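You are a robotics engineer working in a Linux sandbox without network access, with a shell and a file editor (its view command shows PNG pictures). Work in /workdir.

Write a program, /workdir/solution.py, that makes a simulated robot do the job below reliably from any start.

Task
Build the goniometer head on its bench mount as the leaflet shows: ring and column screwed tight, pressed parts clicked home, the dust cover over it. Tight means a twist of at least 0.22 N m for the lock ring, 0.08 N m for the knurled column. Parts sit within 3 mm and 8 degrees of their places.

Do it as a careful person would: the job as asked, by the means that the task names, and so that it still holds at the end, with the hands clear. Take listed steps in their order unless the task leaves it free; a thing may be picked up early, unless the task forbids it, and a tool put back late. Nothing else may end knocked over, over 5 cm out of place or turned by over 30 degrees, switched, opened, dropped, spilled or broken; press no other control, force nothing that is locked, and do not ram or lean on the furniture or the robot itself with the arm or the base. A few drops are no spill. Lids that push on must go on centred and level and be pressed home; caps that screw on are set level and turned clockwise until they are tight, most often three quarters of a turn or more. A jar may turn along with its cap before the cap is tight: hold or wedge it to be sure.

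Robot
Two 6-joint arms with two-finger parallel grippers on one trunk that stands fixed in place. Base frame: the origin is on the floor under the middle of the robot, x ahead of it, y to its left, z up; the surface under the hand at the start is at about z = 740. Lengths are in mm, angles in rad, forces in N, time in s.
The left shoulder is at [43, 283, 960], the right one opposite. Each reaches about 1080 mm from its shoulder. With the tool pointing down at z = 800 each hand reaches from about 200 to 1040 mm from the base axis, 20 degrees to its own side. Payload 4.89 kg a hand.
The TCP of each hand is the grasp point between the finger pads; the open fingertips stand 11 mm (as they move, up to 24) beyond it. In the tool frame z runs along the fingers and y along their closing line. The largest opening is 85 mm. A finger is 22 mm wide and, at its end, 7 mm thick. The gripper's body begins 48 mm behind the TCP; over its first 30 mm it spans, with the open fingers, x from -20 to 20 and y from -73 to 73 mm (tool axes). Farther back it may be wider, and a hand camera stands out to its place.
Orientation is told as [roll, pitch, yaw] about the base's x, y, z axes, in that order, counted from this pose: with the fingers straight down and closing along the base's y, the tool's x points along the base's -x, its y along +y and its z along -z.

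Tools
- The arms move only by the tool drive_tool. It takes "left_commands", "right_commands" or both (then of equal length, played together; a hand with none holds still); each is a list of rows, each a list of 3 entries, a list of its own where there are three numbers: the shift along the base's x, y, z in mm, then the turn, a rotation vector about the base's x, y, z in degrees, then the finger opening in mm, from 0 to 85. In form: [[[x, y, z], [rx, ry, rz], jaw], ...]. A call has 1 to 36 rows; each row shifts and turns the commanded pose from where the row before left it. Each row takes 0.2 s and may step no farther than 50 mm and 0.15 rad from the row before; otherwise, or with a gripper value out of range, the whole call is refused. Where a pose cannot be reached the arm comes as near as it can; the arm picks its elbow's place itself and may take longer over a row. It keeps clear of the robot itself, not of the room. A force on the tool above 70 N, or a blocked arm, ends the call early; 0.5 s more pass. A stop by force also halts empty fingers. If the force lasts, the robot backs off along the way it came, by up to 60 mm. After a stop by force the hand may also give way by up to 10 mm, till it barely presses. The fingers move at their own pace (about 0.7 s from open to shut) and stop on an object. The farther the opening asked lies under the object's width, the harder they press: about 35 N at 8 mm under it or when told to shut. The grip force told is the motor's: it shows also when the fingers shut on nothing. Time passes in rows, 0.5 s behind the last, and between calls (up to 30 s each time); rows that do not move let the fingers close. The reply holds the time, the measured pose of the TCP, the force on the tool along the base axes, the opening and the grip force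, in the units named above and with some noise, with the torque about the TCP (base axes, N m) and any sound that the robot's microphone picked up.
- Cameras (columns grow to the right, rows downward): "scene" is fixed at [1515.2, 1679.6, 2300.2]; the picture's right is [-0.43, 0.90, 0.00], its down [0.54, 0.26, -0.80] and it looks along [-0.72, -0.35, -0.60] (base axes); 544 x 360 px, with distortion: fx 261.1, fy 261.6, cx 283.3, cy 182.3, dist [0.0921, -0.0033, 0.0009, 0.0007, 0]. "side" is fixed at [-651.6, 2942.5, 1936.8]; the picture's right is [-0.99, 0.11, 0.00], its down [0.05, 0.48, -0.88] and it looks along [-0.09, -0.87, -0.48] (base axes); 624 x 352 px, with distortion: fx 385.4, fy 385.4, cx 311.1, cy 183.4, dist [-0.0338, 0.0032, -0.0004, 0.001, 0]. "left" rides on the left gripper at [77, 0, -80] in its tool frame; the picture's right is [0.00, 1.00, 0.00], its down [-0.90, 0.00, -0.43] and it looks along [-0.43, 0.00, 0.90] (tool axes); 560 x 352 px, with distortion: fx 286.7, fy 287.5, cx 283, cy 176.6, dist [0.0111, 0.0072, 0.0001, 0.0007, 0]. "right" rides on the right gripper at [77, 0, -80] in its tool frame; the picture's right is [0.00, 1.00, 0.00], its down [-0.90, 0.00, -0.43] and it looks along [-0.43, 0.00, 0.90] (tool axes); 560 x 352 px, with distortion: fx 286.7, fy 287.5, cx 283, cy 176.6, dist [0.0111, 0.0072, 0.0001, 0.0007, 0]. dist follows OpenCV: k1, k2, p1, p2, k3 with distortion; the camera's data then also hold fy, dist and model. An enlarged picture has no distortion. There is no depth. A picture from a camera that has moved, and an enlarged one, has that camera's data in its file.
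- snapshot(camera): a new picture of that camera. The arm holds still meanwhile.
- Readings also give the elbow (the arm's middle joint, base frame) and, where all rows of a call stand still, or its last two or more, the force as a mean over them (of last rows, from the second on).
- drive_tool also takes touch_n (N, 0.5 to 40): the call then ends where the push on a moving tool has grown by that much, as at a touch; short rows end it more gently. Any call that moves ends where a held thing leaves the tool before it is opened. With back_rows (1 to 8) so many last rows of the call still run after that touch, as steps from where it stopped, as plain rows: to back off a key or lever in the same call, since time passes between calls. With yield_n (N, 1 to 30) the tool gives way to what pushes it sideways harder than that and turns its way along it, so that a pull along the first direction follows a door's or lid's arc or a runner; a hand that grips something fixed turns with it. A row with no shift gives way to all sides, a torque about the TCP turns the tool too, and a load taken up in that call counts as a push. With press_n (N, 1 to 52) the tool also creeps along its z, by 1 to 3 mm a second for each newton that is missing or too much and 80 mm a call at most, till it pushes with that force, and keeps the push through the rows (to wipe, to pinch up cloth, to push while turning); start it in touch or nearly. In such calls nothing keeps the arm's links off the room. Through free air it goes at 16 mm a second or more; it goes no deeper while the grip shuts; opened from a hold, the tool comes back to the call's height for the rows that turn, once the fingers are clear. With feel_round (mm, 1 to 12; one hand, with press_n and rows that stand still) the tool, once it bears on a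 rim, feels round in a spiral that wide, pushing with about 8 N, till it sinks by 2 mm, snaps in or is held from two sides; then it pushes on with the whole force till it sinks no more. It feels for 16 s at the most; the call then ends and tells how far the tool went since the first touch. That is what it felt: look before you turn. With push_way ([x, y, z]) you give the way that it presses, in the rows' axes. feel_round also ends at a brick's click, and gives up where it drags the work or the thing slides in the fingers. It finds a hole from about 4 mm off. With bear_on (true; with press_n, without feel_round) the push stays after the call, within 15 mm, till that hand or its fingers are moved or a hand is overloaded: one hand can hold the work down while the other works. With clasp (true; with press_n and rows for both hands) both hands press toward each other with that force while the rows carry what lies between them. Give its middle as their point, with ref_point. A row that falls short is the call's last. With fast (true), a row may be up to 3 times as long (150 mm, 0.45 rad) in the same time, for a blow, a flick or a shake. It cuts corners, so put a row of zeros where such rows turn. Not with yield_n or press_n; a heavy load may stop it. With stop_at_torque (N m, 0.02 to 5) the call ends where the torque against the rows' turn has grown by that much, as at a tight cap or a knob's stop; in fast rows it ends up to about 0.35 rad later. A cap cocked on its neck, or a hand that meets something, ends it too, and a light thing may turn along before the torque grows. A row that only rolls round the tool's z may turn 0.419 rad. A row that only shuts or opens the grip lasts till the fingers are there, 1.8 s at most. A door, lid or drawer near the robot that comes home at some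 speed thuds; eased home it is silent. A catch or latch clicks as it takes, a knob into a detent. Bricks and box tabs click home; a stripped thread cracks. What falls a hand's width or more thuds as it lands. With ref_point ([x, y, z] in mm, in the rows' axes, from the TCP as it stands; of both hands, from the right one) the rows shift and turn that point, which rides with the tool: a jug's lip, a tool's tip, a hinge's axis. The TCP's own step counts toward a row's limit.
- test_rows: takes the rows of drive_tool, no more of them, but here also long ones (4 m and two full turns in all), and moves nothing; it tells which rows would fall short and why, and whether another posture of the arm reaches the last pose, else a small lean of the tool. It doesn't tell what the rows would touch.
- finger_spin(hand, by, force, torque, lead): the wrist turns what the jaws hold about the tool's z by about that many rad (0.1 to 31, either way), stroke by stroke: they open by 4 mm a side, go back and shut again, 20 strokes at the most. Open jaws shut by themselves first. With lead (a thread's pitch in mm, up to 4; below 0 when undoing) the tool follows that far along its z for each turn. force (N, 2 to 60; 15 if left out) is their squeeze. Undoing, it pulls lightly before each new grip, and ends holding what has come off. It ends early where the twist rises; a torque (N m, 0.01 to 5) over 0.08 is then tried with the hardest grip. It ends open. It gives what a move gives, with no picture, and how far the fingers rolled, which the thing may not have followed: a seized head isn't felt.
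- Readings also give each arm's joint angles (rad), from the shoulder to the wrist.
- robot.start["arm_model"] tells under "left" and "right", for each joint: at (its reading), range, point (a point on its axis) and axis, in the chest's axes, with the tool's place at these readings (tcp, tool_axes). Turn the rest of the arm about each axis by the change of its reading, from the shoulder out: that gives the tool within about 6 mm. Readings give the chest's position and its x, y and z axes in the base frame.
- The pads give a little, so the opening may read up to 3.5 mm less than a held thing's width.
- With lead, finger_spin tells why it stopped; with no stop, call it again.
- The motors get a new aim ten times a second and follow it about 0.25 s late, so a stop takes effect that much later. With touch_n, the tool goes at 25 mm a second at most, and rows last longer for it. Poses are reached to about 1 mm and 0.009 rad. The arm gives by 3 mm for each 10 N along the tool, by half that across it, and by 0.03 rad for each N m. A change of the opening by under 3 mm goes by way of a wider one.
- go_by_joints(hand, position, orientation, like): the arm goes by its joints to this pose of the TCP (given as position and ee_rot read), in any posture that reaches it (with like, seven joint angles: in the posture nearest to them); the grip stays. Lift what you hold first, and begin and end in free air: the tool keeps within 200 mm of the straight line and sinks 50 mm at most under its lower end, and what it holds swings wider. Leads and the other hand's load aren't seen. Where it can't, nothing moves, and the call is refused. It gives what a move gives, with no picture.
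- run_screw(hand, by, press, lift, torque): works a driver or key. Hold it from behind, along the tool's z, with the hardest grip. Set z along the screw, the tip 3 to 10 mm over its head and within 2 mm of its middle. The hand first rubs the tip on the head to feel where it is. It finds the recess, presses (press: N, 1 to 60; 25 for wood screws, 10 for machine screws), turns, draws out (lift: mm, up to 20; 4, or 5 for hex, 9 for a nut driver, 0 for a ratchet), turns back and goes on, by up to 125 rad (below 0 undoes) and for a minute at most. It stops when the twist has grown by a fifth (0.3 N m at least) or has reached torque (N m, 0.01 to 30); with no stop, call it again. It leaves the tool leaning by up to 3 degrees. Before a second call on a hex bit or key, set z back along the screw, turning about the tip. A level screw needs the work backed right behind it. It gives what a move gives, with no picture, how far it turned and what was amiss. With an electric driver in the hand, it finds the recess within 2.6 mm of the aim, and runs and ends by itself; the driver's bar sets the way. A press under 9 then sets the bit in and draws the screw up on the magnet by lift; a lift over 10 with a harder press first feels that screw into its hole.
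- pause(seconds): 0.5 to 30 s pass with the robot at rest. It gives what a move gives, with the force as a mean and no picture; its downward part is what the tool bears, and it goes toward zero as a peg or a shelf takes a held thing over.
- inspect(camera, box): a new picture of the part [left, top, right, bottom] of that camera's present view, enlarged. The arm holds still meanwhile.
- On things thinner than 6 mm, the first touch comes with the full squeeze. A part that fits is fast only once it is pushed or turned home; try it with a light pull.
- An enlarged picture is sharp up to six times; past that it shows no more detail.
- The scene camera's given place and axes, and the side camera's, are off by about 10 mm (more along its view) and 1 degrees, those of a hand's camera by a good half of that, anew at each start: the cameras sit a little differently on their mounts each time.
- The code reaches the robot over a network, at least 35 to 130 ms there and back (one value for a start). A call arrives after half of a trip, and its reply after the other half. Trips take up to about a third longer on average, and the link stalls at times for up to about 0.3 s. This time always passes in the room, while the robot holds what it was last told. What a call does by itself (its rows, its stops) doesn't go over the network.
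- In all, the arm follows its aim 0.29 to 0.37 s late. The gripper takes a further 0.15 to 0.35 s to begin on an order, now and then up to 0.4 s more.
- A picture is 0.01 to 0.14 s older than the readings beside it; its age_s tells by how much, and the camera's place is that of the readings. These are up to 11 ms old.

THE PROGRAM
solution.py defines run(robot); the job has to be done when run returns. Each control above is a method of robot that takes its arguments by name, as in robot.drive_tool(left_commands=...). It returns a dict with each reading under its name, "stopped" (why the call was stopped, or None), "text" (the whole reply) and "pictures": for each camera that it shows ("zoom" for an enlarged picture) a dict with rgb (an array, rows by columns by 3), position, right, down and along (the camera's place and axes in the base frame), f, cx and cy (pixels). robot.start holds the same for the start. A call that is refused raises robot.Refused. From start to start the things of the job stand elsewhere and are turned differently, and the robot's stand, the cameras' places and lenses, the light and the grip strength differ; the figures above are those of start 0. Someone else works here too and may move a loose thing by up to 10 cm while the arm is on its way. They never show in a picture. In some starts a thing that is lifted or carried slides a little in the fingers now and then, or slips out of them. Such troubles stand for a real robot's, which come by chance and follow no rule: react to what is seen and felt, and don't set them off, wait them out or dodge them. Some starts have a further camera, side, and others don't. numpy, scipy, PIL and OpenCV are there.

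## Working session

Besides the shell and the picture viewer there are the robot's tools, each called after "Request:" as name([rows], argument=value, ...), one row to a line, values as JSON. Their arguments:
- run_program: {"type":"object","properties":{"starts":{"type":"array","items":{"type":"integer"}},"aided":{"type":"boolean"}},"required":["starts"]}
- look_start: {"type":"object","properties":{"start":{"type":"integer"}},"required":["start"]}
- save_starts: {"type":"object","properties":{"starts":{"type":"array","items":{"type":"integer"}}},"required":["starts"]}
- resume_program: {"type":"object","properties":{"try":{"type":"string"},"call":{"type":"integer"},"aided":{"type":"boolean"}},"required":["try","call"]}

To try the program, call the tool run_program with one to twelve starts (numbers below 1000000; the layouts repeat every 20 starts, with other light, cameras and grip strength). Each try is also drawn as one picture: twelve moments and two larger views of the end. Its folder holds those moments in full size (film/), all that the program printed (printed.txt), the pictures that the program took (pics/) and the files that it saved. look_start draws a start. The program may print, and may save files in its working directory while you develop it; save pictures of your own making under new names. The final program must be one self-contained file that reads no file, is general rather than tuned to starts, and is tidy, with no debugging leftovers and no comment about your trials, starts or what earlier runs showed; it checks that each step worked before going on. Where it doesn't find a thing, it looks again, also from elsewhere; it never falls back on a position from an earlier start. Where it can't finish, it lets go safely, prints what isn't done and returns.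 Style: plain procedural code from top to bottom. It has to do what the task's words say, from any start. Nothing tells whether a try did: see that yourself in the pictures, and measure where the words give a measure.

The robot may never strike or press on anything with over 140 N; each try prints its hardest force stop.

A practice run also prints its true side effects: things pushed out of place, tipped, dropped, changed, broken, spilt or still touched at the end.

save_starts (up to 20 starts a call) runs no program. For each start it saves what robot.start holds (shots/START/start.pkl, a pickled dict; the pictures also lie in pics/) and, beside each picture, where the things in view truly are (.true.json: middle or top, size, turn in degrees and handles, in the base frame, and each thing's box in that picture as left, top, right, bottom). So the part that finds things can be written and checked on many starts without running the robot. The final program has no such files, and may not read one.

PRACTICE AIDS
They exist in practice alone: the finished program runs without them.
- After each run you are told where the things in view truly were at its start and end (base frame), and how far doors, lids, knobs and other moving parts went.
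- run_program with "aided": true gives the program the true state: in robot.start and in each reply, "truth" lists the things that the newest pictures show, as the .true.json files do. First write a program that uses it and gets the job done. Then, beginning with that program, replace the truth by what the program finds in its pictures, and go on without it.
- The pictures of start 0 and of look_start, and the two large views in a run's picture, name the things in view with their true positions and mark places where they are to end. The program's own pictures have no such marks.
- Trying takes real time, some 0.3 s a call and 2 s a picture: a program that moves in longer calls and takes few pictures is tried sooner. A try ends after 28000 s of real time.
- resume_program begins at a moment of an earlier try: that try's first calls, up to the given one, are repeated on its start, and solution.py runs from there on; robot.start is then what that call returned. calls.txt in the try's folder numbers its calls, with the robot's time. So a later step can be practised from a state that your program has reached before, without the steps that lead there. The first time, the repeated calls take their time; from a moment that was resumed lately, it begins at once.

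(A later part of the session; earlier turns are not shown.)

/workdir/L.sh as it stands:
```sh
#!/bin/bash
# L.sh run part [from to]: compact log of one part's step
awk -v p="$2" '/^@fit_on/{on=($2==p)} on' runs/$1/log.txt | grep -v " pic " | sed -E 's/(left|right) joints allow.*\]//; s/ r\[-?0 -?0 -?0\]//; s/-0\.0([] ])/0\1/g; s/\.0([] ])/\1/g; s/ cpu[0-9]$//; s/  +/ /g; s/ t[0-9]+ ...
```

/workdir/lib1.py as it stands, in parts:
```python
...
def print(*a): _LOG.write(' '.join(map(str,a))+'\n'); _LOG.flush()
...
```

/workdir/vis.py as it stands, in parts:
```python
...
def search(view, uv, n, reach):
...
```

Request:
run_program(starts=[200,201,202,203,206,207,209,214,215,216,217,218], aided=true)

```text
start 200: the simulator could not run this start; take another

start 201: the program ran to its end; ended at 1252 s after 444 calls; force stops 0; side effects: gh pin is still touched; picture: runs/016_start201/film.png
truly, at the start (base frame, mm): head base middle [598.0, 173.0, 763.0], turned 119.0 degrees; lower slide middle [519.0, 268.0, 757.0], turned 47.0 degrees; orange sample pin middle [520.0, -230.0, 771.0], turned -90.0 degrees; dust cover middle [707.0, -294.0, 825.0], turned -167.0 degrees; lock ring middle [596.0, 255.0, 756.0], turned -168.0 degrees; rail plate middle [681.0, -96.0, 755.0], turned 81.0 degrees; stop pin middle [538.0, 208.0, 763.0], turned -128.0 degrees; stop pin middle [649.0, 18.0, 763.0], turned 152.0 degrees; knurled column middle [481.0, -184.0, 763.0], turned -52.0 degrees; pin cup middle [485.0, 1.0, 755.0], turned -76.0 degrees; bench mount middle [570.0, 20.0, 767.0], turned -90.0 degrees; goniometer head board middle [590.0, 20.0, 752.0], turned -90.0 degrees; goniometer head leaflet middle [862.0, 13.0,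 873.0], turned -89.0 degrees
truly, at the end (base frame, mm): head base middle [570.0, 20.0, 795.0], turned -91.0 degrees; lower slide middle [566.0, 20.0, 821.0], turned -90.0 degrees; orange sample pin middle [520.0, -230.0, 795.0], turned -89.0 degrees; dust cover middle [708.0, -295.0, 825.0], turned -167.0 degrees; lock ring middle [570.0, 20.0, 782.0], turned 167.0 degrees; stop pin middle [548.0, 20.0, 832.0], turned -114.0 degrees; stop pin middle [570.0, 41.0, 820.0], turned 77.0 degrees; bench mount middle [570.0, 20.0, 767.0], turned -90.0 degrees; goniometer head board middle [590.0, 20.0, 752.0], turned -90.0 degrees; crystal model board middle [610.0, -190.0, 512.0], turned -90.0 degrees; goniometer head leaflet middle [862.0, 13.0, 873.0], turned -89.0 degrees
cup: it has slid in the fingers
         ~^^^^^^^^^
  File "solution.py", line 1418, in insert
    goal, snaps = hover(name, hand, spin), now["snaps"]
                  ~~~~~^^^^^^^^^^^^^^^^^^
  File "solution.py", line 1372, in hover
    travel(hand, cleared(hand, tool, 6))
    ~~~~~~^^^^^^^^^^^^^^^^^^^^^^^^^^^^^^
  File "solution.py", line 878, in travel
    if not (arrived and drive(hand, [T for leg in legs for T in leg[:] + leg[-1:]], rest)):
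                        ~~~~~^^^^^^^^^^^^^^^^^^^^^^^^^^^^^^^^^^^^^^^^^^^^^^^^^^^^^^^^^^^^
  File "solution.py", line 747, in drive
    ask("drive_tool", **{hand + "_commands": rows[first:first + 36]}, **options)
    ~~~^^^^^^^^^^^^^^^^^^^^^^^^^^^^^^^^^^^^^^^^^^^^^^^^^^^^^^^^^^^^^^^^^^^^^^^^^
  File "solution.py", line 1658, in ask
    if now['clock'] > _LIMIT: raise TimeoutError('dev limit')
                              ^^^^^^^^^^^^^^^^^^^^^^^^^^^^^^^
TimeoutError: dev limit

start 202: the program ran to its end; ended at 1252 s after 435 calls; force stops 0; side effects: none; picture: runs/016_start202/film.png
truly, at the start (base frame, mm): head base middle [708.0, -108.0, 763.0], turned 56.0 degrees; lower slide middle [615.0, 127.0, 757.0], turned -90.0 degrees; upper slide middle [568.0, 62.0, 758.0], turned -40.0 degrees; dust cover middle [663.0, -249.0, 828.0], turned -105.0 degrees; lock ring middle [469.0, 36.0, 756.0], turned 0.0 degrees; rail plate middle [711.0, 18.0, 755.0], turned 159.0 degrees; knurled column middle [754.0, -370.0, 755.0], turned 166.0 degrees; pin cup middle [650.0, 77.0, 755.0], turned 1.0 degrees; bench mount middle [570.0, -30.0, 767.0], turned -90.0 degrees; goniometer head leaflet middle [857.0, -85.0, 873.0], turned -90.0 degrees; goniometer head board middle [590.0, -30.0, 752.0], turned -90.0 degrees
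truly, at the end (base frame, mm): head base middle [570.0, -30.0, 795.0], turned -91.0 degrees; lower slide middle [566.0, -30.0, 821.0], turned -92.0 degrees; upper slide middle [569.0, -30.0, 833.0], turned 88.0 degrees; orange sample pin middle [569.0, -30.0, 880.0], turned -86.0 degrees; dust cover middle [663.0, -249.0, 828.0], turned -105.0 degrees; lock ring middle [570.0, -30.0, 782.0], turned -28.0 degrees; rail plate middle [570.0, -26.0, 811.0], turned -91.0 degrees; stop pin middle [570.0, -9.0, 820.0], turned -51.0 degrees; stop pin middle [549.0, -30.0, 832.0], turned 141.0 degrees; knurled column middle [569.0, -30.0, 850.0], turned 165.0 degrees; pin cup middle [569.0, -30.0, 866.0], turned 10.0 degrees; bench mount middle [570.0, -30.0, 767.0], turned -91.0 degrees; goniometer head board middle [590.0, -30.0, 752.0], turned -90.0 degrees; goniometer head leaflet middle [857.0, -85.0, 873.0], turned -90.0 degrees; laundry basket middle [435.0, 725.0, 785.0], turned 0.0 degrees; teal t-shirt middle [328.0, 722.0, 764.0]
truly, parts that move: brown carton back top flap turns from 90 (shut) to 0 (open) degrees: 0 at the start, 0 to 0 on the way, 0 at the end
   view = screened(measure_head(hand), hand, name)
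                    ~~~~~~~~~~~~^^^^^^
  File "solution.py", line 1689, in w
    try: r = f(*a, **k)
             ~^^^^^^^^^
  File "solution.py", line 1346, in measure_head
    view = look_at(hand, put(mount, [*(ring_of(8) * 50 + 12 * UP), (head_top() + 15 - BOARD_Z) * UP]), 110 if wide else 8)
  File "solution.py", line 915, in look_at
    return picture(hand, np.r_[middle - half, middle + half])
  File "solution.py", line 1680, in picture
    v = _picture(hand, box)
  File "solution.py", line 902, in picture
    ask("inspect", camera=hand, box=[int(round(edge)) for edge in box])
    ~~~^^^^^^^^^^^^^^^^^^^^^^^^^^^^^^^^^^^^^^^^^^^^^^^^^^^^^^^^^^^^^^^^
  File "solution.py", line 1658, in ask
    if now['clock'] > _LIMIT: raise TimeoutError('dev limit')
                              ^^^^^^^^^^^^^^^^^^^^^^^^^^^^^^^
TimeoutError: dev limit

start 203: the program ran to its end; ended at 1251 s after 447 calls; force stops 0; side effects: none; picture: runs/016_start203/film.png
truly, at the start (base frame, mm): head base middle [715.0, -120.0, 763.0], turned 93.0 degrees; lower slide middle [453.0, 126.0, 756.0], turned -45.0 degrees; upper slide middle [448.0, -17.0, 755.0], turned 167.0 degrees; orange sample pin middle [520.0, -230.0, 771.0], turned -90.0 degrees; dust cover middle [425.0, -225.0, 824.0], turned 98.0 degrees; lock ring middle [689.0, 136.0, 756.0], turned -90.0 degrees; rail plate middle [528.0, 195.0, 755.0], turned -9.0 degrees; stop pin middle [694.0, -54.0, 763.0], turned -128.0 degrees; stop pin middle [482.0, 58.0, 763.0], turned -15.0 degrees; knurled column middle [690.0, -320.0, 755.0], turned 88.0 degrees; pin cup middle [449.0, -136.0, 750.0], turned -122.0 degrees; bench mount middle [570.0, 20.0, 767.0], turned -90.0 degrees; goniometer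 head board middle [590.0, 20.0, 752.0], turned -90.0 degrees; goniometer head leaflet middle [851.0, 52.0, 873.0], turned -91.0 degrees
truly, at the end (base frame, mm): head base middle [569.0, 20.0, 795.0], turned -96.0 degrees; lower slide middle [565.0, 20.0, 821.0], turned -98.0 degrees; upper slide middle [569.0, 20.0, 833.0], turned -99.0 degrees; orange sample pin middle [520.0, -230.0, 771.0], turned -90.0 degrees; dust cover middle [422.0, -228.0, 824.0], turned 100.0 degrees; lock ring middle [569.0, 20.0, 782.0], turned -113.0 degrees; rail plate middle [569.0, 24.0, 811.0], turned -96.0 degrees; stop pin middle [571.0, 41.0, 820.0], turned 157.0 degrees; stop pin middle [548.0, 23.0, 832.0], turned -26.0 degrees; pin cup middle [569.0, 20.0, 866.0], turned -129.0 degrees; bench mount middle [569.0, 20.0, 767.0], turned -96.0 degrees; goniometer head board middle [590.0, 20.0, 752.0], turned -90.0 degrees
sample: the fingers met something
sample: the fingers met something
sample: the fingers met something
olution.py", line 1689, in w
    try: r = f(*a, **k)
             ~^^^^^^^^^
  File "solution.py", line 1027, in identify
    views = [view_from_above(hand, point, size, offsets) for offsets in (
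             ~~~~~~~~~~~~~~~^^^^^^^^^^^^^^^^^^^^^^^^^^^^
  File "solution.py", line 1019, in view_from_above
    return look_at(hand, point, size + 16)
  File "solution.py", line 915, in look_at
    return picture(hand, np.r_[middle - half, middle + half])
  File "solution.py", line 1680, in picture
    v = _picture(hand, box)
  File "solution.py", line 902, in picture
    ask("inspect", camera=hand, box=[int(round(edge)) for edge in box])
    ~~~^^^^^^^^^^^^^^^^^^^^^^^^^^^^^^^^^^^^^^^^^^^^^^^^^^^^^^^^^^^^^^^^
  File "solution.py", line 1658, in ask
    if now['clock'] > _LIMIT: raise TimeoutError('dev limit')
                              ^^^^^^^^^^^^^^^^^^^^^^^^^^^^^^^
TimeoutError: dev limit

start 206: the program did not end by itself; ended at 43 s after 37 calls; force stops 0; side effects: none; picture: runs/016_start206/film.png
truly, at the start (base frame, mm): head base middle [769.0, 219.0, 763.0], turned -116.0 degrees; lower slide middle [565.0, 156.0, 757.0], turned 90.0 degrees; upper slide middle [495.0, 119.0, 755.0], turned 130.0 degrees; orange sample pin middle [570.0, -280.0, 771.0], turned -90.0 degrees; dust cover middle [732.0, -189.0, 828.0], turned 168.0 degrees; lock ring middle [610.0, 73.0, 756.0], turned 74.0 degrees; rail plate middle [498.0, 223.0, 753.0], turned -139.0 degrees; stop pin middle [495.0, -227.0, 746.0], turned 90.0 degrees; stop pin middle [790.0, -82.0, 746.0], turned 90.0 degrees; knurled column middle [525.0, 6.0, 763.0], turned -161.0 degrees; pin cup middle [670.0, -362.0, 747.0], turned -102.0 degrees; bench mount middle [620.0, -30.0, 767.0], turned -90.0 degrees; goniometer head board middle [640.0, -30.0, 752.0], turned -90.0 degrees
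truly, at the end (base frame, mm): head base middle [769.0, 219.0, 763.0], turned -116.0 degrees; lower slide middle [565.0, 156.0, 757.0], turned 90.0 degrees; upper slide middle [495.0, 119.0, 755.0], turned 130.0 degrees; orange sample pin middle [570.0, -280.0, 771.0], turned -90.0 degrees; dust cover middle [732.0, -189.0, 828.0], turned 168.0 degrees; lock ring middle [610.0, 73.0, 756.0], turned 74.0 degrees; rail plate middle [498.0, 223.0, 753.0], turned -139.0 degrees; stop pin middle [495.0, -227.0, 746.0], turned 90.0 degrees; stop pin middle [790.0, -82.0, 746.0], turned 90.0 degrees; knurled column middle [525.0, 6.0, 763.0], turned -161.0 degrees; pin cup middle [670.0, -362.0, 747.0], turned -102.0 degrees; bench mount middle [620.0, -30.0, 767.0], turned -90.0 degrees; goniometer head board middle [640.0, -30.0, 752.0], turned -90.0 degrees; goniometer head leaflet middle [906.0, -57.0, 873.0], turned -92.0 degrees; crystal model board middle [660.0, -240.0, 512.0], turned -90.0 degrees; supplies board middle [640.0, 270.0, 504.0], turned 0.0 degrees

start 207: the program ran to its end; ended at 1254 s after 429 calls; force stops 0; side effects: none; picture: runs/016_start207/film.png
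truly, at the start (base frame, mm): head base middle [666.0, 22.0, 763.0], turned 30.0 degrees; lower slide middle [398.0, -136.0, 749.0], turned -67.0 degrees; upper slide middle [533.0, 179.0, 758.0], turned 68.0 degrees; orange sample pin middle [520.0, -280.0, 771.0], turned -90.0 degrees; dust cover middle [617.0, -258.0, 828.0], turned -122.0 degrees; lock ring middle [473.0, 261.0, 756.0], turned -49.0 degrees; rail plate middle [418.0, -7.0, 747.0], turned 106.0 degrees; stop pin middle [436.0, 88.0, 755.0], turned 57.0 degrees; stop pin middle [555.0, -367.0, 755.0], turned -97.0 degrees; knurled column middle [596.0, 143.0, 763.0], turned 98.0 degrees; pin cup middle [738.0, -26.0, 749.0], turned -88.0 degrees; bench mount middle [570.0, -30.0, 767.0], turned -90.0 degrees; goniometer head board middle [590.0, -30.0, 752.0], turned -90.0 degrees; goniometer head leaflet middle [859.0, -40.0, 873.0], turned -92.0 degrees
truly, at the end (base frame, mm): head base middle [570.0, -31.0, 795.0], turned -92.0 degrees; lower slide middle [566.0, -31.0, 821.0], turned -92.0 degrees; upper slide middle [570.0, -31.0, 833.0], turned -93.0 degrees; orange sample pin middle [520.0, -280.0, 771.0], turned -90.0 degrees; dust cover middle [617.0, -258.0, 828.0], turned -122.0 degrees; lock ring middle [570.0, -31.0, 782.0], turned -76.0 degrees; rail plate middle [570.0, -27.0, 811.0], turned -90.0 degrees; stop pin middle [570.0, -9.0, 820.0], turned -18.0 degrees; stop pin middle [549.0, -30.0, 832.0], turned -102.0 degrees; knurled column middle [570.0, -31.0, 850.0], turned 99.0 degrees; pin cup middle [570.0, -31.0, 866.0], turned -89.0 degrees; laundry basket middle [435.0, 725.0, 785.0], turned 0.0 degrees; teal t-shirt middle [329.0, 722.0, 764.0]; red t-shirt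 middle [541.0, 728.0, 764.0]
truly, parts that move: brown carton back top flap turns from 90 (shut) to 0 (open) degrees: 0 at the start, 0 to 0 on the way, 0 at the end
", line 1027, in identify
    views = [view_from_above(hand, point, size, offsets) for offsets in (
             ~~~~~~~~~~~~~~~^^^^^^^^^^^^^^^^^^^^^^^^^^^^
  File "solution.py", line 1018, in view_from_above
    travel(hand, min(choices)[2], 85)
    ~~~~~~^^^^^^^^^^^^^^^^^^^^^^^^^^^
  File "solution.py", line 878, in travel
    if not (arrived and drive(hand, [T for leg in legs for T in leg[:] + leg[-1:]], rest)):
                        ~~~~~^^^^^^^^^^^^^^^^^^^^^^^^^^^^^^^^^^^^^^^^^^^^^^^^^^^^^^^^^^^^
  File "solution.py", line 747, in drive
    ask("drive_tool", **{hand + "_commands": rows[first:first + 36]}, **options)
    ~~~^^^^^^^^^^^^^^^^^^^^^^^^^^^^^^^^^^^^^^^^^^^^^^^^^^^^^^^^^^^^^^^^^^^^^^^^^
  File "solution.py", line 1658, in ask
    if now['clock'] > _LIMIT: raise TimeoutError('dev limit')
                              ^^^^^^^^^^^^^^^^^^^^^^^^^^^^^^^
TimeoutError: dev limit

start 209: the program ran to its end; ended at 1104 s after 387 calls; force stops 0; side effects: none; picture: runs/016_start209/film.png
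truly, at the start (base frame, mm): head base middle [662.0, 151.0, 763.0], turned -112.0 degrees; lower slide middle [773.0, 147.0, 757.0], turned -140.0 degrees; upper slide middle [582.0, 327.0, 758.0], turned 125.0 degrees; orange sample pin middle [620.0, -230.0, 771.0], turned -90.0 degrees; dust cover middle [854.0, -281.0, 824.0], turned 57.0 degrees; lock ring middle [706.0, 288.0, 756.0], turned -33.0 degrees; rail plate middle [777.0, 255.0, 755.0], turned -71.0 degrees; stop pin middle [614.0, 115.0, 763.0], turned 52.0 degrees; stop pin middle [573.0, -308.0, 746.0], turned 180.0 degrees; knurled column middle [620.0, -284.0, 763.0], turned -28.0 degrees; pin cup middle [804.0, 5.0, 755.0], turned 131.0 degrees; bench mount middle [670.0, 20.0, 767.0], turned -90.0 degrees; goniometer head board middle [690.0, 20.0, 752.0], turned -90.0 degrees; goniometer head leaflet middle [943.0, 34.0, 873.0], turned -90.0 degrees
truly, at the end (base frame, mm): head base middle [670.0, 19.0, 795.0], turned -90.0 degrees; lower slide middle [666.0, 19.0, 821.0], turned -91.0 degrees; upper slide middle [593.0, 298.0, 758.0], turned 143.0 degrees; orange sample pin middle [620.0, -230.0, 771.0], turned -90.0 degrees; dust cover middle [854.0, -282.0, 824.0], turned 57.0 degrees; lock ring middle [670.0, 19.0, 782.0], turned 21.0 degrees; rail plate middle [670.0, 23.0, 811.0], turned -91.0 degrees; stop pin middle [670.0, 41.0, 820.0], turned 11.0 degrees; stop pin middle [573.0, -308.0, 746.0], turned 180.0 degrees; knurled column middle [620.0, -284.0, 763.0], turned -28.0 degrees; pin cup middle [804.0, 5.0, 755.0], turned 131.0 degrees
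pin1: it has slid in the fingers
upper: the fingers did not close on it
upper: the fingers did not close on it
upper: it has left the fingers
pin2: the arm was stopped on its way
pin2: the arm was stopped on its way
pin2: the arm was stopped on its way
pin2: the arm was stopped on its way
pin2: the arm was stopped on its way
pin2: the arm was stopped on its way
pin2: the arm was stopped on its way
pin2: the arm was stopped on its way
pin2: the arm was stopped on its way
pin2: the arm was stopped on its way
pin2: the arm was stopped on its way
pin2: the arm was stopped on its way
Not done: pin2, column, cup, sample, cover

start 214: the simulator could not run this start; take another

start 215: the program ran to its end; ended at 1254 s after 439 calls; force stops 0; side effects: gh column is still touched; picture: runs/016_start215/film.png
truly, at the start (base frame, mm): head base middle [577.0, 141.0, 763.0], turned 23.0 degrees; lower slide middle [710.0, -26.0, 757.0], turned 38.0 degrees; upper slide middle [468.0, 37.0, 758.0], turned 9.0 degrees; orange sample pin middle [520.0, -330.0, 771.0], turned -90.0 degrees; dust cover middle [698.0, -291.0, 828.0], turned -91.0 degrees; lock ring middle [443.0, 200.0, 753.0], turned 140.0 degrees; rail plate middle [615.0, -230.0, 755.0], turned 3.0 degrees; stop pin middle [627.0, -348.0, 763.0], turned -44.0 degrees; stop pin middle [451.0, -237.0, 755.0], turned 8.0 degrees; knurled column middle [690.0, -212.0, 763.0], turned -83.0 degrees; pin cup middle [528.0, -268.0, 755.0], turned 125.0 degrees; bench mount middle [570.0, -80.0, 767.0], turned -90.0 degrees; goniometer head board middle [590.0, -80.0, 752.0], turned -90.0 degrees; goniometer head leaflet middle [850.0, 32.0, 873.0], turned -90.0 degrees
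truly, at the end (base frame, mm): head base middle [570.0, -81.0, 795.0], turned -90.0 degrees; lower slide middle [566.0, -80.0, 821.0], turned -92.0 degrees; upper slide middle [570.0, -80.0, 833.0], turned 86.0 degrees; dust cover middle [698.0, -291.0, 828.0], turned -91.0 degrees; lock ring middle [570.0, -81.0, 782.0], turned 118.0 degrees; rail plate middle [570.0, -77.0, 811.0], turned -91.0 degrees; stop pin middle [571.0, -59.0, 820.0], turned -153.0 degrees; stop pin middle [549.0, -80.0, 832.0], turned 6.0 degrees; knurled column middle [570.0, -80.0, 850.0], turned -11.0 degrees; pin cup middle [528.0, -268.0, 755.0], turned 125.0 degrees; bench mount middle [570.0, -81.0, 767.0], turned -91.0 degrees; goniometer head board middle [590.0, -80.0, 752.0], turned -90.0 degrees; goniometer head leaflet middle [850.0, 32.0, 873.0], turned -90.0 degrees; laundry basket middle [435.0, 675.0, 785.0], turned 0.0 degrees; teal t-shirt middle [329.0, 672.0, 764.0]; red t-shirt middle [541.0, 678.0, 764.0]
truly, parts that move: brown carton left wall turns from 90 (shut) to 0 (open) degrees: 2 at the start, 2 to 2 on the way, 2 at the end
pin1: it has slid in the fingers
pin1: it has slid in the fingers
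^^^^^^^^^^^^^^^^^^^^
  File "solution.py", line 1557, in make_fast
    fast = screw_tight(name, hand, offset[2])
  File "solution.py", line 1689, in w
    try: r = f(*a, **k)
             ~^^^^^^^^^
  File "solution.py", line 1540, in screw_tight
    angle, free = roll(hand, angle, step, 1, stop_at_torque=0.4 * TWISTS[name][1] + 0.04)
                  ~~~~^^^^^^^^^^^^^^^^^^^^^^^^^^^^^^^^^^^^^^^^^^^^^^^^^^^^^^^^^^^^^^^^^^^
  File "solution.py", line 1505, in roll
    free = drive(hand, poses, **options)
  File "solution.py", line 747, in drive
    ask("drive_tool", **{hand + "_commands": rows[first:first + 36]}, **options)
    ~~~^^^^^^^^^^^^^^^^^^^^^^^^^^^^^^^^^^^^^^^^^^^^^^^^^^^^^^^^^^^^^^^^^^^^^^^^^
  File "solution.py", line 1658, in ask
    if now['clock'] > _LIMIT: raise TimeoutError('dev limit')
                              ^^^^^^^^^^^^^^^^^^^^^^^^^^^^^^^
TimeoutError: dev limit

start 216: the program did not end by itself; ended at 66 s after 42 calls; force stops 0; side effects: none; picture: runs/016_start216/film.png
truly, at the start (base frame, mm): head base middle [594.0, 164.0, 763.0], turned -169.0 degrees; lower slide middle [749.0, 243.0, 757.0], turned 56.0 degrees; upper slide middle [391.0, 108.0, 750.0], turned 60.0 degrees; orange sample pin middle [570.0, -280.0, 771.0], turned -90.0 degrees; dust cover middle [579.0, -407.0, 820.0], turned -1.0 degrees; lock ring middle [673.0, 186.0, 756.0], turned 146.0 degrees; rail plate middle [733.0, -123.0, 755.0], turned -75.0 degrees; stop pin middle [486.0, -105.0, 746.0], turned -89.0 degrees; stop pin middle [495.0, -306.0, 746.0], turned 94.0 degrees; knurled column middle [479.0, 58.0, 755.0], turned -83.0 degrees; pin cup middle [518.0, 37.0, 755.0], turned 19.0 degrees; bench mount middle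 [620.0, -30.0, 767.0], turned -90.0 degrees; goniometer head board middle [640.0, -30.0, 752.0], turned -90.0 degrees; goniometer head leaflet middle [890.0, -86.0, 873.0], turned -89.0 degrees
truly, at the end (base frame, mm): head base middle [594.0, 164.0, 763.0], turned -169.0 degrees; lower slide middle [749.0, 243.0, 757.0], turned 56.0 degrees; orange sample pin middle [570.0, -280.0, 771.0], turned -90.0 degrees; dust cover middle [579.0, -407.0, 820.0], turned -1.0 degrees; lock ring middle [673.0, 186.0, 756.0], turned 146.0 degrees; rail plate middle [733.0, -123.0, 755.0], turned -75.0 degrees; pin cup middle [518.0, 37.0, 755.0], turned 19.0 degrees; bench mount middle [620.0, -30.0, 767.0], turned -90.0 degrees; goniometer head board middle [640.0, -30.0, 752.0], turned -90.0 degrees; goniometer head leaflet middle [890.0, -86.0, 873.0], turned -89.0 degrees; teal t-shirt middle [379.0, 722.0, 764.0]; laundry basket middle [485.0, 725.0, 785.0], turned 0.0 degrees

start 217: the simulator could not run this start; take another

start 218: the simulator could not run this start; take another
```

```bash
cd /workdir; ls runs | grep 016; for k in 206 216; do tail -3 runs/016_start$k/printed.txt; tail -3 runs/016_start$k/calls.txt | cut -c1-150; ls runs/016_start$k; done; dmesg 2>/dev/null | tail -5; for k in 201 202 203 207 209 215; do echo $k; grep -E "^@fit_on|^=fit_on|^=get_bearings|END" runs/016_start$k/log.txt | sed -E 's/@fit_on //; s/ call [0-9]+//; s/=fit_on True//; s/=get_bearings.* cpu/cpu/' | paste -sd' '; done
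```

```text
016_start200
016_start201
016_start202
016_start203
016_start206
016_start207
016_start209
016_start214
016_start215
016_start216
016_start217
016_start218
35 39.1 s inspect
36 43.1 s drive_tool
37 43.1 s inspect
calls.txt
film
film.png
log.txt
pics
printed.txt
solution.py
40 63.4 s inspect
41 65.8 s drive_tool
42 65.8 s inspect
calls.txt
film
film.png
log.txt
pics
printed.txt
solution.py
201
cpu125 base t152  cpu8 ring t279  cpu6 rail t466  cpu5 lower t545  cpu3 pin1 t649  cpu5 upper t732  cpu6 pin2 t828  cpu5 column t908  cpu4 cup t1084  cpu7 sample t1208 END t1252 calls 445
202
cpu162 base t152  cpu16 ring t274  cpu14 rail t479  cpu4 lower t550  cpu4 pin1 t640  cpu5 upper t733  cpu5 pin2 t840  cpu4 column t927  cpu4 cup t1099  cpu4 sample t1172 END t1252 calls 436
203
cpu191 base t118  cpu14 ring t253  cpu8 rail t466  cpu5 lower t535  cpu7 pin1 t633  cpu5 upper t734  cpu5 pin2 t830  cpu3 column t912  cpu4 cup t1085  cpu8 sample t1149 END t1251 calls 448
207
cpu144 base t112  cpu8 ring t246  cpu12 rail t476  cpu5 lower t555  cpu3 pin1 t652  cpu5 upper t736  cpu6 pin2 t839  cpu15 column t938  cpu5 cup t1116  cpu11 sample t1247 END t1254 calls 430
209
cpu224 base t152  cpu8 ring t262  cpu7 rail t455  cpu3 lower t529  cpu4 pin1 t616  cpu8 upper t755  cpu12 pin2 t911 =fit_on False cpu30 END t1104 calls 387
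215
cpu155 base t154  cpu8 ring t259  cpu7 rail t458  cpu4 lower t538  cpu6 pin1 t643  cpu13 upper t872  cpu4 pin2 t975  cpu7 column t1080 END t1254 calls 440
```

```bash
cd /workdir; ls runs/016_start200; cat runs/016_start200/printed.txt | tail -3; tail -2 runs/016_start200/calls.txt; tail -2 runs/016_start218/calls.txt; cat > tb.py <<'EOF'
import sys,re,collections
run=sys.argv[1]
T={}
for l in open(f'runs/{run}/calls.txt'):
    m=re.match(r'(\d+) ([\d.]+) s (\w+)',l)
    if m: T[int(m[1])]=float(m[2])
stack=[];tot=collections.Counter();cnt=collections.Counter();rows=collections.Counter()
for l in open(f'runs/{run}/log.txt'):
    s=l.strip()
    if s.startswith('@'): stack.append(s[1:].split()[0])
    elif s.startswith(('=','!')): stack.pop()
    elif s.startswith('#'):
        n=int(s[1:].split()[0])
        if n in T:
            k=stack[-1] if stack else ''
            if ' pic ' in s: k='pic'
            m=re.search(r' [lr](\d+) d',s)
            tot[k]+=T[n]-T.get(n-1,0); cnt[k]+=1; rows[k]+=int(m[1]) if m else 0
for k,v in tot.most_common(): print(k,round(v),'s',cnt[k],'calls',rows[k],'rows')
EOF
python3 tb.py 016_start202; sed -n 50,80p runs/016_start202/calls.txt | paste -sd' '
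```

```text
log.txt
pics
printed.txt
solution.py
pick 251 s 69 calls 351 rows
screw_tight 227 s 72 calls 510 rows
insert 213 s 73 calls 463 rows
identify 141 s 24 calls 294 rows
pic 119 s 107 calls 0 rows
slide_on 104 s 38 calls 197 rows
calibrate_camera 100 s 14 calls 161 rows
fit_on 52 s 20 calls 57 rows
where_on_head 35 s 14 calls 62 rows
get_bearings 10 s 4 calls 34 rows
50 153.0 s inspect 51 188.3 s drive_tool 52 189.2 s inspect 53 193.0 s drive_tool 54 193.9 s inspect 55 221.8 s drive_tool 56 222.7 s inspect 57 225.7 s drive_tool 58 228.1 s drive_tool 59 230.2 s drive_tool 60 233.0 s drive_tool 61 235.5 s drive_tool 62 236.5 s inspect 63 239.5 s drive_tool 64 246.7 s drive_tool 65 247.8 s inspect 66 249.4 s inspect 67 252.5 s drive_tool 68 255.3 s drive_tool 69 257.5 s drive_tool 70 259.7 s drive_tool 71 261.9 s drive_tool 72 264.9 s drive_tool 73 265.9 s inspect 74 268.8 s drive_tool 75 271.4 s drive_tool 76 274.0 s drive_tool 77 274.9 s inspect 78 280.4 s drive_tool 79 285.1 s drive_tool 80 286.0 s inspecttail: cannot open 'runs/016_start200/calls.txt' for reading: No such file or directory
tail: cannot open 'runs/016_start218/calls.txt' for reading: No such file or directory
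```

```bash
cd /workdir; for k in 201 202 203 207 209 215; do echo "== $k"; grep -E "^ *=(identify|pick|has_slid|where_on_head|insert|slide_on)|^@fit_on|@survey|@nudge|@wiggle|@set_aside|feel_round|!" runs/016_start$k/log.txt | awk '/@fit_on/{printf "\n%s:",$2; next} /=identify/{printf " id"; next} /=pick/{printf " pick%s",substr($2,1,1); next} /=has_slid/{if($2=="True")printf " SLID"; next} /=where_on/{printf " w%s,%s,%s",$2,$3,$4; next} /=insert|=slide_on/{printf " ins%s",substr($2,1,1); next} /feel_round/{printf " feel"; next} {printf " %s",$1}'; echo; done
```

```text
== 201

base: id pickT insT w[-0.0,0.0,0.1]
ring: id pickT insT w[-0.0,-0.0,4.3] w[0.0,0.0,0.2]
rail: id pickT insT w[0.0,0.0,-0.3]
lower: id pickT insT w[0.2,-0.1,0.0]
pin1: id pickT insT w[-0.0,-0.0,0.3]
upper: id pickT insT w[0.4,0.8,-0.0]
pin2: id pickT insT w[0.0,-0.0,0.5]
column: id pickT insT w[-0.0,0.0,3.9] w[-0.0,0.0,0.9]
cup: id pickT SLID !insert id pickT insT w[0.0,0.0,-0.0]
sample: id pickT !insert !fit_on
== 202

base: id pickT insT w[0.0,0.0,0.8]
ring: id pickT insT w[-0.0,0.0,4.2] w[-0.0,-0.0,0.4]
rail: id pickT insT w[0.0,-0.0,-0.4]
lower: id pickT insT w[0.4,-0.1,0.0]
pin1: id pickT insT w[-0.0,-0.0,0.7]
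upper: id pickT insT w[0.6,-0.1,-0.0]
pin2: id pickT insT w[-0.0,-0.0,0.3]
column: id pickT insT w[-0.0,0.0,4.8] w[-0.0,0.0,0.3]
cup: id pickT insT w[0.0,-0.0,-0.5]
sample: id pickT insT !measure_head !where_on_head !fit_on
== 203

base: id pickT insT w[0.0,-0.0,0.5]
ring: id pickT insT w[0.0,0.0,4.2] w[0.0,0.0,0.2]
rail: id pickT insT w[0.0,0.0,-0.3]
lower: id pickT insT w[0.1,-0.1,0.0]
pin1: id pickT insT w[-0.0,-0.0,0.4]
upper: id pickT insT w[0.5,-0.1,-0.0]
pin2: id pickT insT w[0.0,-0.0,-0.2]
column: id pickT insT w[0.0,-0.0,5.5] w[-0.0,0.0,-0.1]
cup: id pickT insT w[-0.0,0.0,-0.3]
sample: id !pick id !pick id !pick !identify !fit_on
== 207

base: id pickT insT w[0.0,0.0,0.1]
ring: id pickT insT w[-0.0,0.0,4.2] w[0.0,0.0,0.2]
rail: id pickT insT w[0.0,-0.0,0.3]
lower: id pickT insT w[0.4,-0.2,0.0]
pin1: id pickT insT w[0.0,0.0,1.0]
upper: id pickT insT w[0.8,0.7,-0.0]
pin2: id pickT insT w[-0.0,0.0,0.3]
column: id pickT insT w[-0.0,0.0,4.1] w[-0.0,0.0,-0.6]
cup: id @set_aside pickT id pickT insT w[0.0,0.0,-1.0]
sample: !identify !fit_on
== 209

base: id pickT SLID insT w[-0.0,0.0,0.2]
ring: id pickT insT w[0.0,0.0,4.2] w[0.0,0.0,0.2]
rail: id pickT insT w[-0.0,0.0,-0.1]
lower: id pickT insT w[0.4,0.0,0.0]
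pin1: id pickT SLID !insert id pickT insT w[0.0,0.0,0.1]
upper: id !pick id !pick id pickT !slide_on w[-15.5,0.6,-0.0] @nudge_home w[0.0,-0.1,0.0]
pin2: id !pick id !pick id !pick id !pick id !pick id !pick id !pick id !pick id !pick id !pick id !pick id !pick
== 215

base: id pickT insT w[0.0,-0.0,0.1]
ring: id pickT insT w[0.0,0.0,4.1] w[-0.0,0.0,0.2]
rail: id pickT insT w[-0.0,-0.0,0.1]
lower: id pickT insT w[0.3,-0.0,0.0]
pin1: id pickT SLID !insert id pickT SLID !insert id pickT insT w[-0.0,-0.0,0.5]
upper: id pickT insT w[0.7,0.2,-0.0]
pin2: id pickT insT w[-0.0,-0.0,0.9]
column: id pickT insT w[0.0,-0.0,5.1] !screw_tight !fit_on
```

```bash
cd /workdir; ./L.sh 016_start203 sample 1 26; ./L.sh 016_start209 upper | grep -vE "^ #[0-9]+ [lr]3 " | head -60
```

```text
@fit_on sample call 409
 @identify sample [519.7 -229.4 760] y5.4 t0.0
 #410 r11 d[-99.4 -159.3 72] r[-0 0 1] j85 > [459.2 -138.8 989.9] F[-0.7 0.1 0.4] Mz0.01 op85.2/0 
 #412 r8 d[90 -120 0] j85 > [549.6 -258.7 987.4] F[-0.6 -0.5 0] Mz0.02 op85.2/0 
 =identify sample [520 -230.4 760] y-3.8 ERR[0 -0.4 -0.5] dyaw-3.8 tilt0/0
 @plan sample
 =plan right w12+12 tip[0 0 5.5] yaw0/-3 lean0/0
 @pick sample
 #414 r10 d[-29.7 28.2 -157.6] r[-0 0 1] j24 > [519.9 -231.4 831.2] F[0.4 0.4 -0.7] Mz0.01 op24.5/0 
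 ~ [0.79, 0.79]
 #416 r4 d[0 0.2 -26] j24 > [519.1 -230.2 806.2] F[0.1 -0.1 0] Mz0.03 op24.5/0 
 #417 r3 d[0.7 0 -1.7] j24 > [521 -230.7 804.1] F[-0.1 -0.5 0.6] Mz0.00 op24.5/0 
 #418 r3 d[-0.7 0.4 -0.2] j24 > [519.9 -230.6 804.3] F[0.7 0.1 0.4] Mz-0.03 op24.5/0 
 #419 r6 d[0 0 -14] j24 touch_n=4 > [519.9 -230.6 803.3] F[0.5 0.1 1.3] Mz0.00 op24.5/0 TOUCH
 !pick Setback('the fingers met something')
 @back_off 
 #420 r1 j32 > [519.8 -230.5 803.3] F[0.6 -1.1 0] Mz-0.03 op32.4/0 
 #421 r4 d[0.1 0 24] j32 > [519.6 -230.6 826.7] F[-0.3 -0.8 0.6] Mz0.02 op32.4/0 
 #422 r3 d[0 0 122.7] j32 > [521.5 -233.1 949.4] F[-0.5 0.5 -0.2] Mz0.02 op32.4/0 
 =back_off None
 @identify sample [520 -230.2 760] y-3.8 t0.0
 #423 r7 d[-60 90.3 40] r[0 -0 -1] j85 > [459.7 -141.9 992.7] F[-0.8 0.3 -0.2] Mz0.02 op85.1/0 
 #425 r8 d[90.2 -118.3 -2.8] j85 > [549.4 -259.1 988.6] F[-0.4 0.1 0.6] Mz-0.01 op85.1/0 
 =identify sample [519.8 -230.2 760] y2.6 ERR[-0.2 -0.2 -0.5] dyaw2.6 tilt0/0
 @plan sample
 =plan right w12+12 tip[0 0 5.5] yaw-3/0 lean0/0
@fit_on upper call 266
 @identify upper [582.5 326.6 748] y124.8 t0.0
 #267 l16 d[-143.4 186.7 110] r[0 -0 64] j85 > [522.8 237.8 988.5] F[0.9 0 0.5] Mz0.00 op85.0/0 
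 #269 l8 d[90 120 0] j85 > [611.5 355.5 986.5] F[-0.3 -0.2 0.5] Mz-0.01 op85.0/0 
 =identify upper [582.3 327 748] y-144.8 ERR[0.3 0 0] dyaw0.2 tilt0/0
 @plan upper
 =plan left w30+12 tip[0 0 8.5] yaw-54/89 lean0/0
 @pick upper
 #271 l15 d[-29.2 -28.5 -166.3] r[-0 0 -55] j42 > [581.7 327.8 820] F[-0.6 -0.3 0.3] Mz0.01 op42.3/0 
 ~ [0.81, 0.81]
 #273 l4 d[-0.3 -0.2 -26] j42 > [581.2 328.7 794.2] F[-0.2 1 0.3] Mz0.01 op42.3/0 
 #275 l6 d[0 0 -14] j42 touch_n=4 > [582.8 327.3 781.6] F[0.1 0.4 0.1] Mz-0.01 op42.3/0 
 #276 l1 j0 > [582.7 327 784.2] F[-2.3 -0.7 7.8] Mz0.03 op5.6/20 
 #277 l1 j42 > [582.8 327 784.2] F[-0.2 -0.8 0.6] Mz-0.02 op41.9/0 
 #278 l4 d[0 0 24] j42 > [583.3 326 805.8] F[0.7 -0.4 1.1] Mz0.02 op41.9/0 
 !pick Setback('the fingers did not close on it')
 @back_off 
 #279 l1 j50 > [583.3 326 805.7] F[-0.2 -0.1 -0.8] Mz0.00 op49.8/0 
 #280 l4 d[0 0 24] j50 > [583 327 829.8] F[0.4 -0.1 0.8] Mz-0.01 op49.8/0 
 =back_off None
 @identify upper [582 326.8 748] y-144.6 t0.0
 #282 l11 d[-60 -90.2 40] r[-0 -0 55] j85 > [522.3 235.7 990.7] F[-0.5 0.4 -0.2] Mz0.01 op84.4/0 
 #284 l8 d[90 120 0] j85 > [613.3 356 990.6] F[0.8 1.1 0.7] Mz0.00 op84.4/0 
 =identify upper [582.9 327.5 748] y35.5 ERR[-0.1 0.5 0] dyaw-179.5 tilt0/0
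 @plan upper
 =plan left w30+12 tip[0 0 8.5] yaw-54/89 lean0/0
 @pick upper
 #286 l15 d[-29.1 -29.3 -170] r[0 -0 -54] j42 > [585 326.7 820.1] F[0.8 -0.9 0] Mz0.02 op42.3/0 
 ~ [0.79, 0.79]
 #288 l4 d[-0.2 -0.5 -26] j42 > [584.3 326.9 794.1] F[-0.7 0.7 0.5] Mz-0.03 op42.3/0 
 #290 l6 d[0 0 -14] j42 touch_n=4 > [581.5 327.6 781.6] F[0.9 0.1 -0.5] Mz-0.03 op42.3/0 
 #291 l1 j0 > [581.8 327.2 784.2] F[-2.5 1 8] Mz-0.04 op5.6/20 
 #292 l1 j42 > [581.8 327.2 784.2] F[0.2 -0.7 -0.2] Mz0.01 op41.9/0 
 #293 l4 d[0 0 24] j42 > [581.7 326.4 806.1] F[-0.8 0.4 0.2] Mz0.01 op41.9/0 
 !pick Setback('the fingers did not close on it')
 @back_off 
 #294 l1 j50 > [581.6 326.4 805.9] F[-0.9 -0.9 -0.2] Mz-0.02 op50.0/0 
 #295 l4 d[0 0 24] j50 > [581.5 326.2 829.1] F[-0.6 -0.1 -0.6] Mz-0.01 op50.0/0 
 =back_off None
 @identify upper [582.6 327 748] y35.8 t0.0
 #297 l11 d[-60.1 -89.7 40] r[-0 -0 54] j85 > [521.9 236.3 991.2] F[-0.1 0.4 -0.2] Mz0.02 op84.8/0 
 #299 l8 d[90 120 0] j85 > [612.4 356.8 988.4] F[0.4 -0.8 0.1] Mz0.01 op84.8/0 
 =identify upper [582.4 326.4 748] y-144.9 ERR[0.4 0.4 0] dyaw0.1 tilt0/0
 @plan upper
 =plan left w30+12 tip[0 0 8.5] yaw-54/89 lean0/0
 @pick upper
 #301 l15 d[-30.2 -30.7 -170] r[0 0 -55] j42 > [582.5 324.5 821.1] F[-0.1 -0.1 -0.3] Mz0.00 op42.0/0 
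 ~ [0.75, 0.75]
 #303 l4 d[-0.4 2 -27.2] j42 > [581.7 328.2 793.4] F[0.2 0.1 -0.5] Mz0.01 op42.0/0 
 #308 l6 d[0 0 -14] j42 touch_n=4 > [581.5 326.8 780.6] F[-0.3 0.2 -0.2] Mz-0.02 op42.0/0 
 #309 l1 j0 > [581.4 326.8 780.6] F[0 0.4 -0.6] Mz-0.05 op30.1/22 
 ~ [0.77, 0.85]
 #311 l5 d[0 0 24] j0 > [582.5 326.5 803.5] F[0.3 -0.8 0.3] Mz0.01 op30.1/22 
 =pick True held [-1.1 -0.2 32.6] [0 0 -0.1] ERR[0 -0.6 -0.1] dyaw-0.5 tilt0/1
 @slide_on 
 #312 LOST [-0.0, -0.2, 960] | chest axes: [[1.0, -0.0002, 0], [0.0002, 1.0, 0.0002], [0.0, -0.0002, 1]] | stopped in row 9 (left hand): the held thing left the tool; the
 !slide_on Setback('it has left the fingers')
 @back_off 
 #313 l1 j8 > [595.2 284.8 863.1] F[-0.3 -0.3 0.2] Mz0.03 op7.8/0 
 #314 l5 d[0 0 24] j8 > [595.8 285.3 886.9] F[0.1 0.7 0.5] Mz0.00 op7.8/0 
```

```bash
cd /workdir; ./L.sh 016_start209 pin2 1 22 | cut -c1-260; grep -m1 -A0 "pin2" runs/016_start209/printed.txt; awk '/^@fit_on pin2/{on=1} on' runs/016_start209/log.txt | grep -m2 -B1 "!pick" | cut -c1-400; for k in 201 209 215; do grep -B2 -E "=has_slid True" runs/016_start$k/log.txt | grep -v pic | cut -c1-150; grep -E "=pick True" runs/016_start$k/log.txt | cut -c1-120 | tail -7; done
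```

```text
@fit_on pin2 call 324
 @identify pin [572.8 -329.1 745.9] y93.2 t89.8
 #325 l16 d[-239.6 410.9 172] r[-0 0 -89] j85 > [429.7 417.8 1057.9] F[0.3 -0.8 -0.2] Mz-0.02 op84.9/0 
 #326 r10 d[82.8 198.5 -70] j85 > [510.5 -223.1 987.4] F[0 -0.4 -1.1] Mz-0.02 op85.2/0 
 #328 r8 d[92.3 -118.4 2.1] j85 > [603.7 -341.1 989.9] F[0.4 -0.7 -0.6] Mz0.00 op85.2/0 
 =identify pin [572.7 -293.3 746] y93.4 t90.2 ERR[-0.3 -0.3 0] dyaw-176.6 tilt90/90
 @plan pin2
 =plan right w12+12 tip[4.8 -0.3 16.8] yaw-90/-4 lean60/29
 @pick pin2
 #330 r23 d[-30.1 -24.4 -207.3] r[60 43 -74] j24 > [590.9 -347.1 972.8] F[0 0.1 -0.2] Mz-0.02 op24.1/0 the right forearm leant on something, up to 21 N stops so far: 1 st
 !pick Setback('the arm was stopped on its way')
 @back_off 
 =back_off None
 @identify pin [572.7 -293.3 746] y93.4 t90.2
 #331 r10 d[-78.2 126.2 17.2] r[-25 -8 36] j85 > [512.8 -222.9 990.8] F[-0.6 0.3 0.8] Mz-0.01 op84.8/0 the right forearm leant on something, up to 9 N stops so far: 1
 #333 r8 d[90 -120 0] j85 > [602.3 -343.2 990.9] F[0.4 -0.7 0.1] Mz0.00 op84.8/0 stops so far: 1
 =identify pin [572.9 -293.1 745.9] y92.9 t89.9 ERR[-0.2 -0.1 0] dyaw-177.1 tilt90/90
 @plan pin2
 =plan right w12+12 tip[4.7 -0.3 16.7] yaw-90/-4 lean59/29
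 @pick pin2
 #335 r23 d[-29.9 -22.3 -207.9] r[60 43 -75] j24 > [590.4 -349.3 973.5] F[0.9 0.2 -0.1] Mz0.00 op23.4/0 the right forearm leant on something, up to 25 N stops so far: 2 s
 !pick Setback('the arm was stopped on its way')
pin2: the arm was stopped on its way
  #330 t932 r23 d[-30.1 -24.4 -207.3] r[60 43 -74] j24  > [590.9 -347.1 972.8]  F[0.0 0.1 -0.2] Mz-0.02 op24.1/0 the right forearm leant on something, up to 21 N stops so far: 1 stopped in row 8 (right hand): the arm was blocked (forearm on something outside); the commanded pose is 
 !pick Setback('the arm was stopped on its way')
--
  #335 t946 r23 d[-29.9 -22.3 -207.9] r[60 43 -75] j24  > [590.4 -349.3 973.5]  F[0.9 0.2 -0.1] Mz0.00 op23.4/0 the right forearm leant on something, up to 25 N stops so far: 2 stopped in row 8 (right hand): the arm was blocked (forearm on something outside); the commanded pose is 
 !pick Setback('the arm was stopped on its way')
  ~ [0.76, 0.77, 0.62, 0.76]
  =has_slid True held [-0.2 -0.1 28.3] [0.0 0.0 0.0] ERR[0.2 0.3 -1.2] dyaw-30.4 tilt0/0 cpu0
 =pick True held [-2.7 0.4 44.6] [0.0 -0.0 -0.0] ERR[-0.5 -0.2 0.3] dyaw117.3 tilt0/2 cpu0
 =pick True held [0.7 -0.2 32.5] [0.0 -0.0 0.2] ERR[-0.4 -0.6 -0.2] dyaw179.9 tilt0/0 cpu1
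 =pick True held [0.3 0.1 43.7] [0.0 -0.0 -0.0] ERR[0.6 0.2 0.1] dyaw38.3 tilt0/1 cpu0
 =pick True held [0.1 -0.2 38.3] [-0.0 -0.0 0.0] ERR[0.8 -0.6 0.2] dyaw-43.3 tilt0/0 cpu0
 =pick True held [-0.3 -0.1 26.2] [0.0 0.0 0.0] ERR[0.2 0.3 -0.1] dyaw-34.3 tilt0/0 cpu1
 =pick True held [0.7 -0.0 28.4] [0.0 0.0 -0.0] ERR[-0.1 -0.3 0.2] dyaw-27.9 tilt0/0 cpu1
 =pick True held [-0.5 0.1 29.3] [0.0 0.0 0.0] ERR[1.0 -0.8 -0.3] dyaw-8.8 tilt0/2 cpu0
  ~ [0.83, 0.84, 0.83, 0.84]
  =has_slid True held [-0.9 -0.0 31.1] [0.0 0.0 0.0] ERR[-0.2 0.2 0.7] dyaw-0.4 tilt0/0 cpu1
--
  ~ [0.72, 0.82, 0.74, 0.72]
  =has_slid True held [-1.0 -0.3 48.8] [-0.0 -0.0 -0.0] ERR[-0.9 0.1 -4.3] dyaw-161.0 tilt0/1 cpu0
 =pick True held [-0.9 -0.0 31.7] [0.0 0.0 0.0] ERR[0.2 0.3 0.4] dyaw-0.2 tilt0/0 cpu1
 =pick True held [-0.2 -0.0 25.2] [0.0 -0.0 0.0] ERR[-0.5 0.8 -0.0] dyaw-42.3 tilt0/0 cpu1
 =pick True held [-0.9 -4.2 22.1] [0.0 0.0 -0.0] ERR[-0.7 0.1 0.4] dyaw-0.2 tilt0/0 cpu0
 =pick True held [-0.3 -4.2 23.6] [-0.0 0.0 0.2] ERR[-0.1 -0.2 -0.2] dyaw-0.4 tilt0/0 cpu1
 =pick True held [-1.0 -0.3 44.2] [-0.0 -0.0 -0.0] ERR[-0.7 -0.5 0.5] dyaw-142.5 tilt0/2 cpu1
 =pick True held [-5.2 -0.3 43.1] [-0.0 -0.0 -0.0] ERR[-0.4 -0.2 -0.3] dyaw-162.1 tilt1/1 cpu0
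 =pick True held [-1.1 -0.2 32.6] [0.0 0.0 -0.1] ERR[-0.0 -0.6 -0.1] dyaw-0.5 tilt0/1 cpu1
  ~ [0.66, 0.63, 0.75, 0.73]
  =has_slid True held [-8.8 -0.2 47.7] [-0.0 -0.0 -0.0] ERR[-0.6 -0.1 -2.6] dyaw-48.8 tilt0/2 cpu0
--
  ~ [0.67, 0.67, 0.76, 0.77]
  =has_slid True held [-8.9 -0.2 56.5] [0.0 -0.0 -0.0] ERR[-0.1 0.4 -11.4] dyaw-48.2 tilt0/1 cpu0
 =pick True held [-0.6 4.3 23.3] [-0.0 0.0 -0.1] ERR[-0.3 0.4 -0.2] dyaw-0.3 tilt0/0 cpu0
 =pick True held [-8.8 -0.2 44.5] [-0.0 -0.0 -0.0] ERR[0.1 0.7 0.1] dyaw-48.8 tilt0/2 cpu1
 =pick True held [-8.9 -0.2 45.4] [0.0 -0.0 -0.0] ERR[-0.1 0.3 -0.0] dyaw-48.0 tilt0/2 cpu1
 =pick True held [-6.2 0.7 43.5] [0.0 -0.0 -0.0] ERR[-0.1 1.0 -0.2] dyaw-42.4 tilt0/0 cpu0
 =pick True held [-0.1 0.2 32.1] [0.0 0.0 -0.0] ERR[-0.0 0.4 0.2] dyaw-0.3 tilt0/0 cpu0
 =pick True held [0.7 0.1 45.8] [-0.0 0.0 -0.0] ERR[-0.4 0.2 -0.3] dyaw-98.1 tilt0/3 cpu0
 =pick True held [3.2 0.2 37.8] [0.0 -0.0 -0.0] ERR[0.6 -0.5 0.3] dyaw-16.1 tilt0/1 cpu0
```

```bash
cd /workdir; for k in 201 202 203 207 209 215; do grep -E "^=get_bearings" runs/016_start$k/log.txt | sed -E 's/ t0\.0//g; s/\.[0-9]//g' | cut -c1-560; done; ls runs/016_start209/film
```

```text
=get_bearings True mount [570 20 748] y-0 leaflet [769 11 740] y1 | cover [701 -285 743] y-0 t8  | sample [520 -229 760] y19  | lower [515 271 748] y137  | upper [408 82 740] y-1  | column [481 -183 748] y-6  | ring [595 254 748] y-1  | pin1 [649 18 748] y0  | pin2 [538 207 748] y-6  | cup [485 1 748] y-4  | base [598 173 748] y-11  | rail [682 -91 748] y170  cpu125
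=get_bearings True mount [569 -29 748] y-0 leaflet [763 -85 740] y0 | cover [662 -247 747] y0 t0  | sample [520 -278 760] y-4  | lower [618 127 748] y-0  | upper [567 62 748] y50  | column [753 -370 740] y-4  | ring [469 36 748] y-5  | pin1 [414 16 740] y-0  | cup [649 77 748] y1  | pin2 [475 -87 748] y1  | rail [706 19 748] y-110  | base [707 -107 748] y11  cpu162
=get_bearings True mount [570 20 748] y-0 leaflet [757 53 740] y-1 | cover [781 -155 781] y93 t85  | sample [519 -229 760] y5  | lower [458 129 747] y45 t14  | upper [451 -17 745] y78 t17  | column [690 -319 740] y-4  | ring [689 135 748] y-11  | pin1 [694 -53 748] y0  | pin2 [482 57 748] y-6  | cup [447 -135 740] y-44  | rail [532 194 748] y81  | base [715 -120 748] y9  cpu191
=get_bearings True mount [570 -30 748] y-0 leaflet [765 -36 740] y-2 | cover [617 -256 748] y0 t0  | sample [519 -279 760] y-2  | lower [401 -133 740] y23  | upper [533 179 748] y69  | column [596 143 748] y-3  | ring [473 261 748] y24  | pin1 [436 87 740] y-0  | pin2 [555 -366 740] y-2  | cup [731 -26 749] y4 t90  | rail [416 -2 740] y-163  | base [666 20 748] y-20  cpu144
=get_bearings True mount [669 20 748] y-0 leaflet [850 33 740] y-0 | cover [880 71 783] y-164 t84  | sample [619 -229 760] y-0  | lower [775 144 748] y-49  | upper [582 326 748] y124  | ring [705 288 748] y-10  | column [620 -284 748] y-7  | pin1 [613 115 748] y-0  | pin2 [572 -329 745] y93 t89  | cup [804 4 748] y0  | rail [777 250 748] y18  | base [662 150 748] y-21  cpu224
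=get_bearings True mount [570 -80 748] y-0 leaflet [756 30 740] y0 | cover [699 -291 746] y-0 t0  | sample [515 -325 766] y95 t90  | lower [708 -22 748] y127  | upper [467 37 748] y9  | ring [445 199 745] y-13 t11  | column [690 -211 748] y-1  | pin1 [627 -347 748] y-0  | cup [528 -268 748] y0  | pin2 [451 -237 740] y0  | rail [619 -229 748] y93  | base [576 140 748] y-3  cpu155
00_0s.png
01_23s.png
02_104s.png
03_152s.png
04_230s.png
05_289s.png
06_379s.png
07_472s.png
08_581s.png
09_719s.png
10_897s.png
11_1104s.png
```

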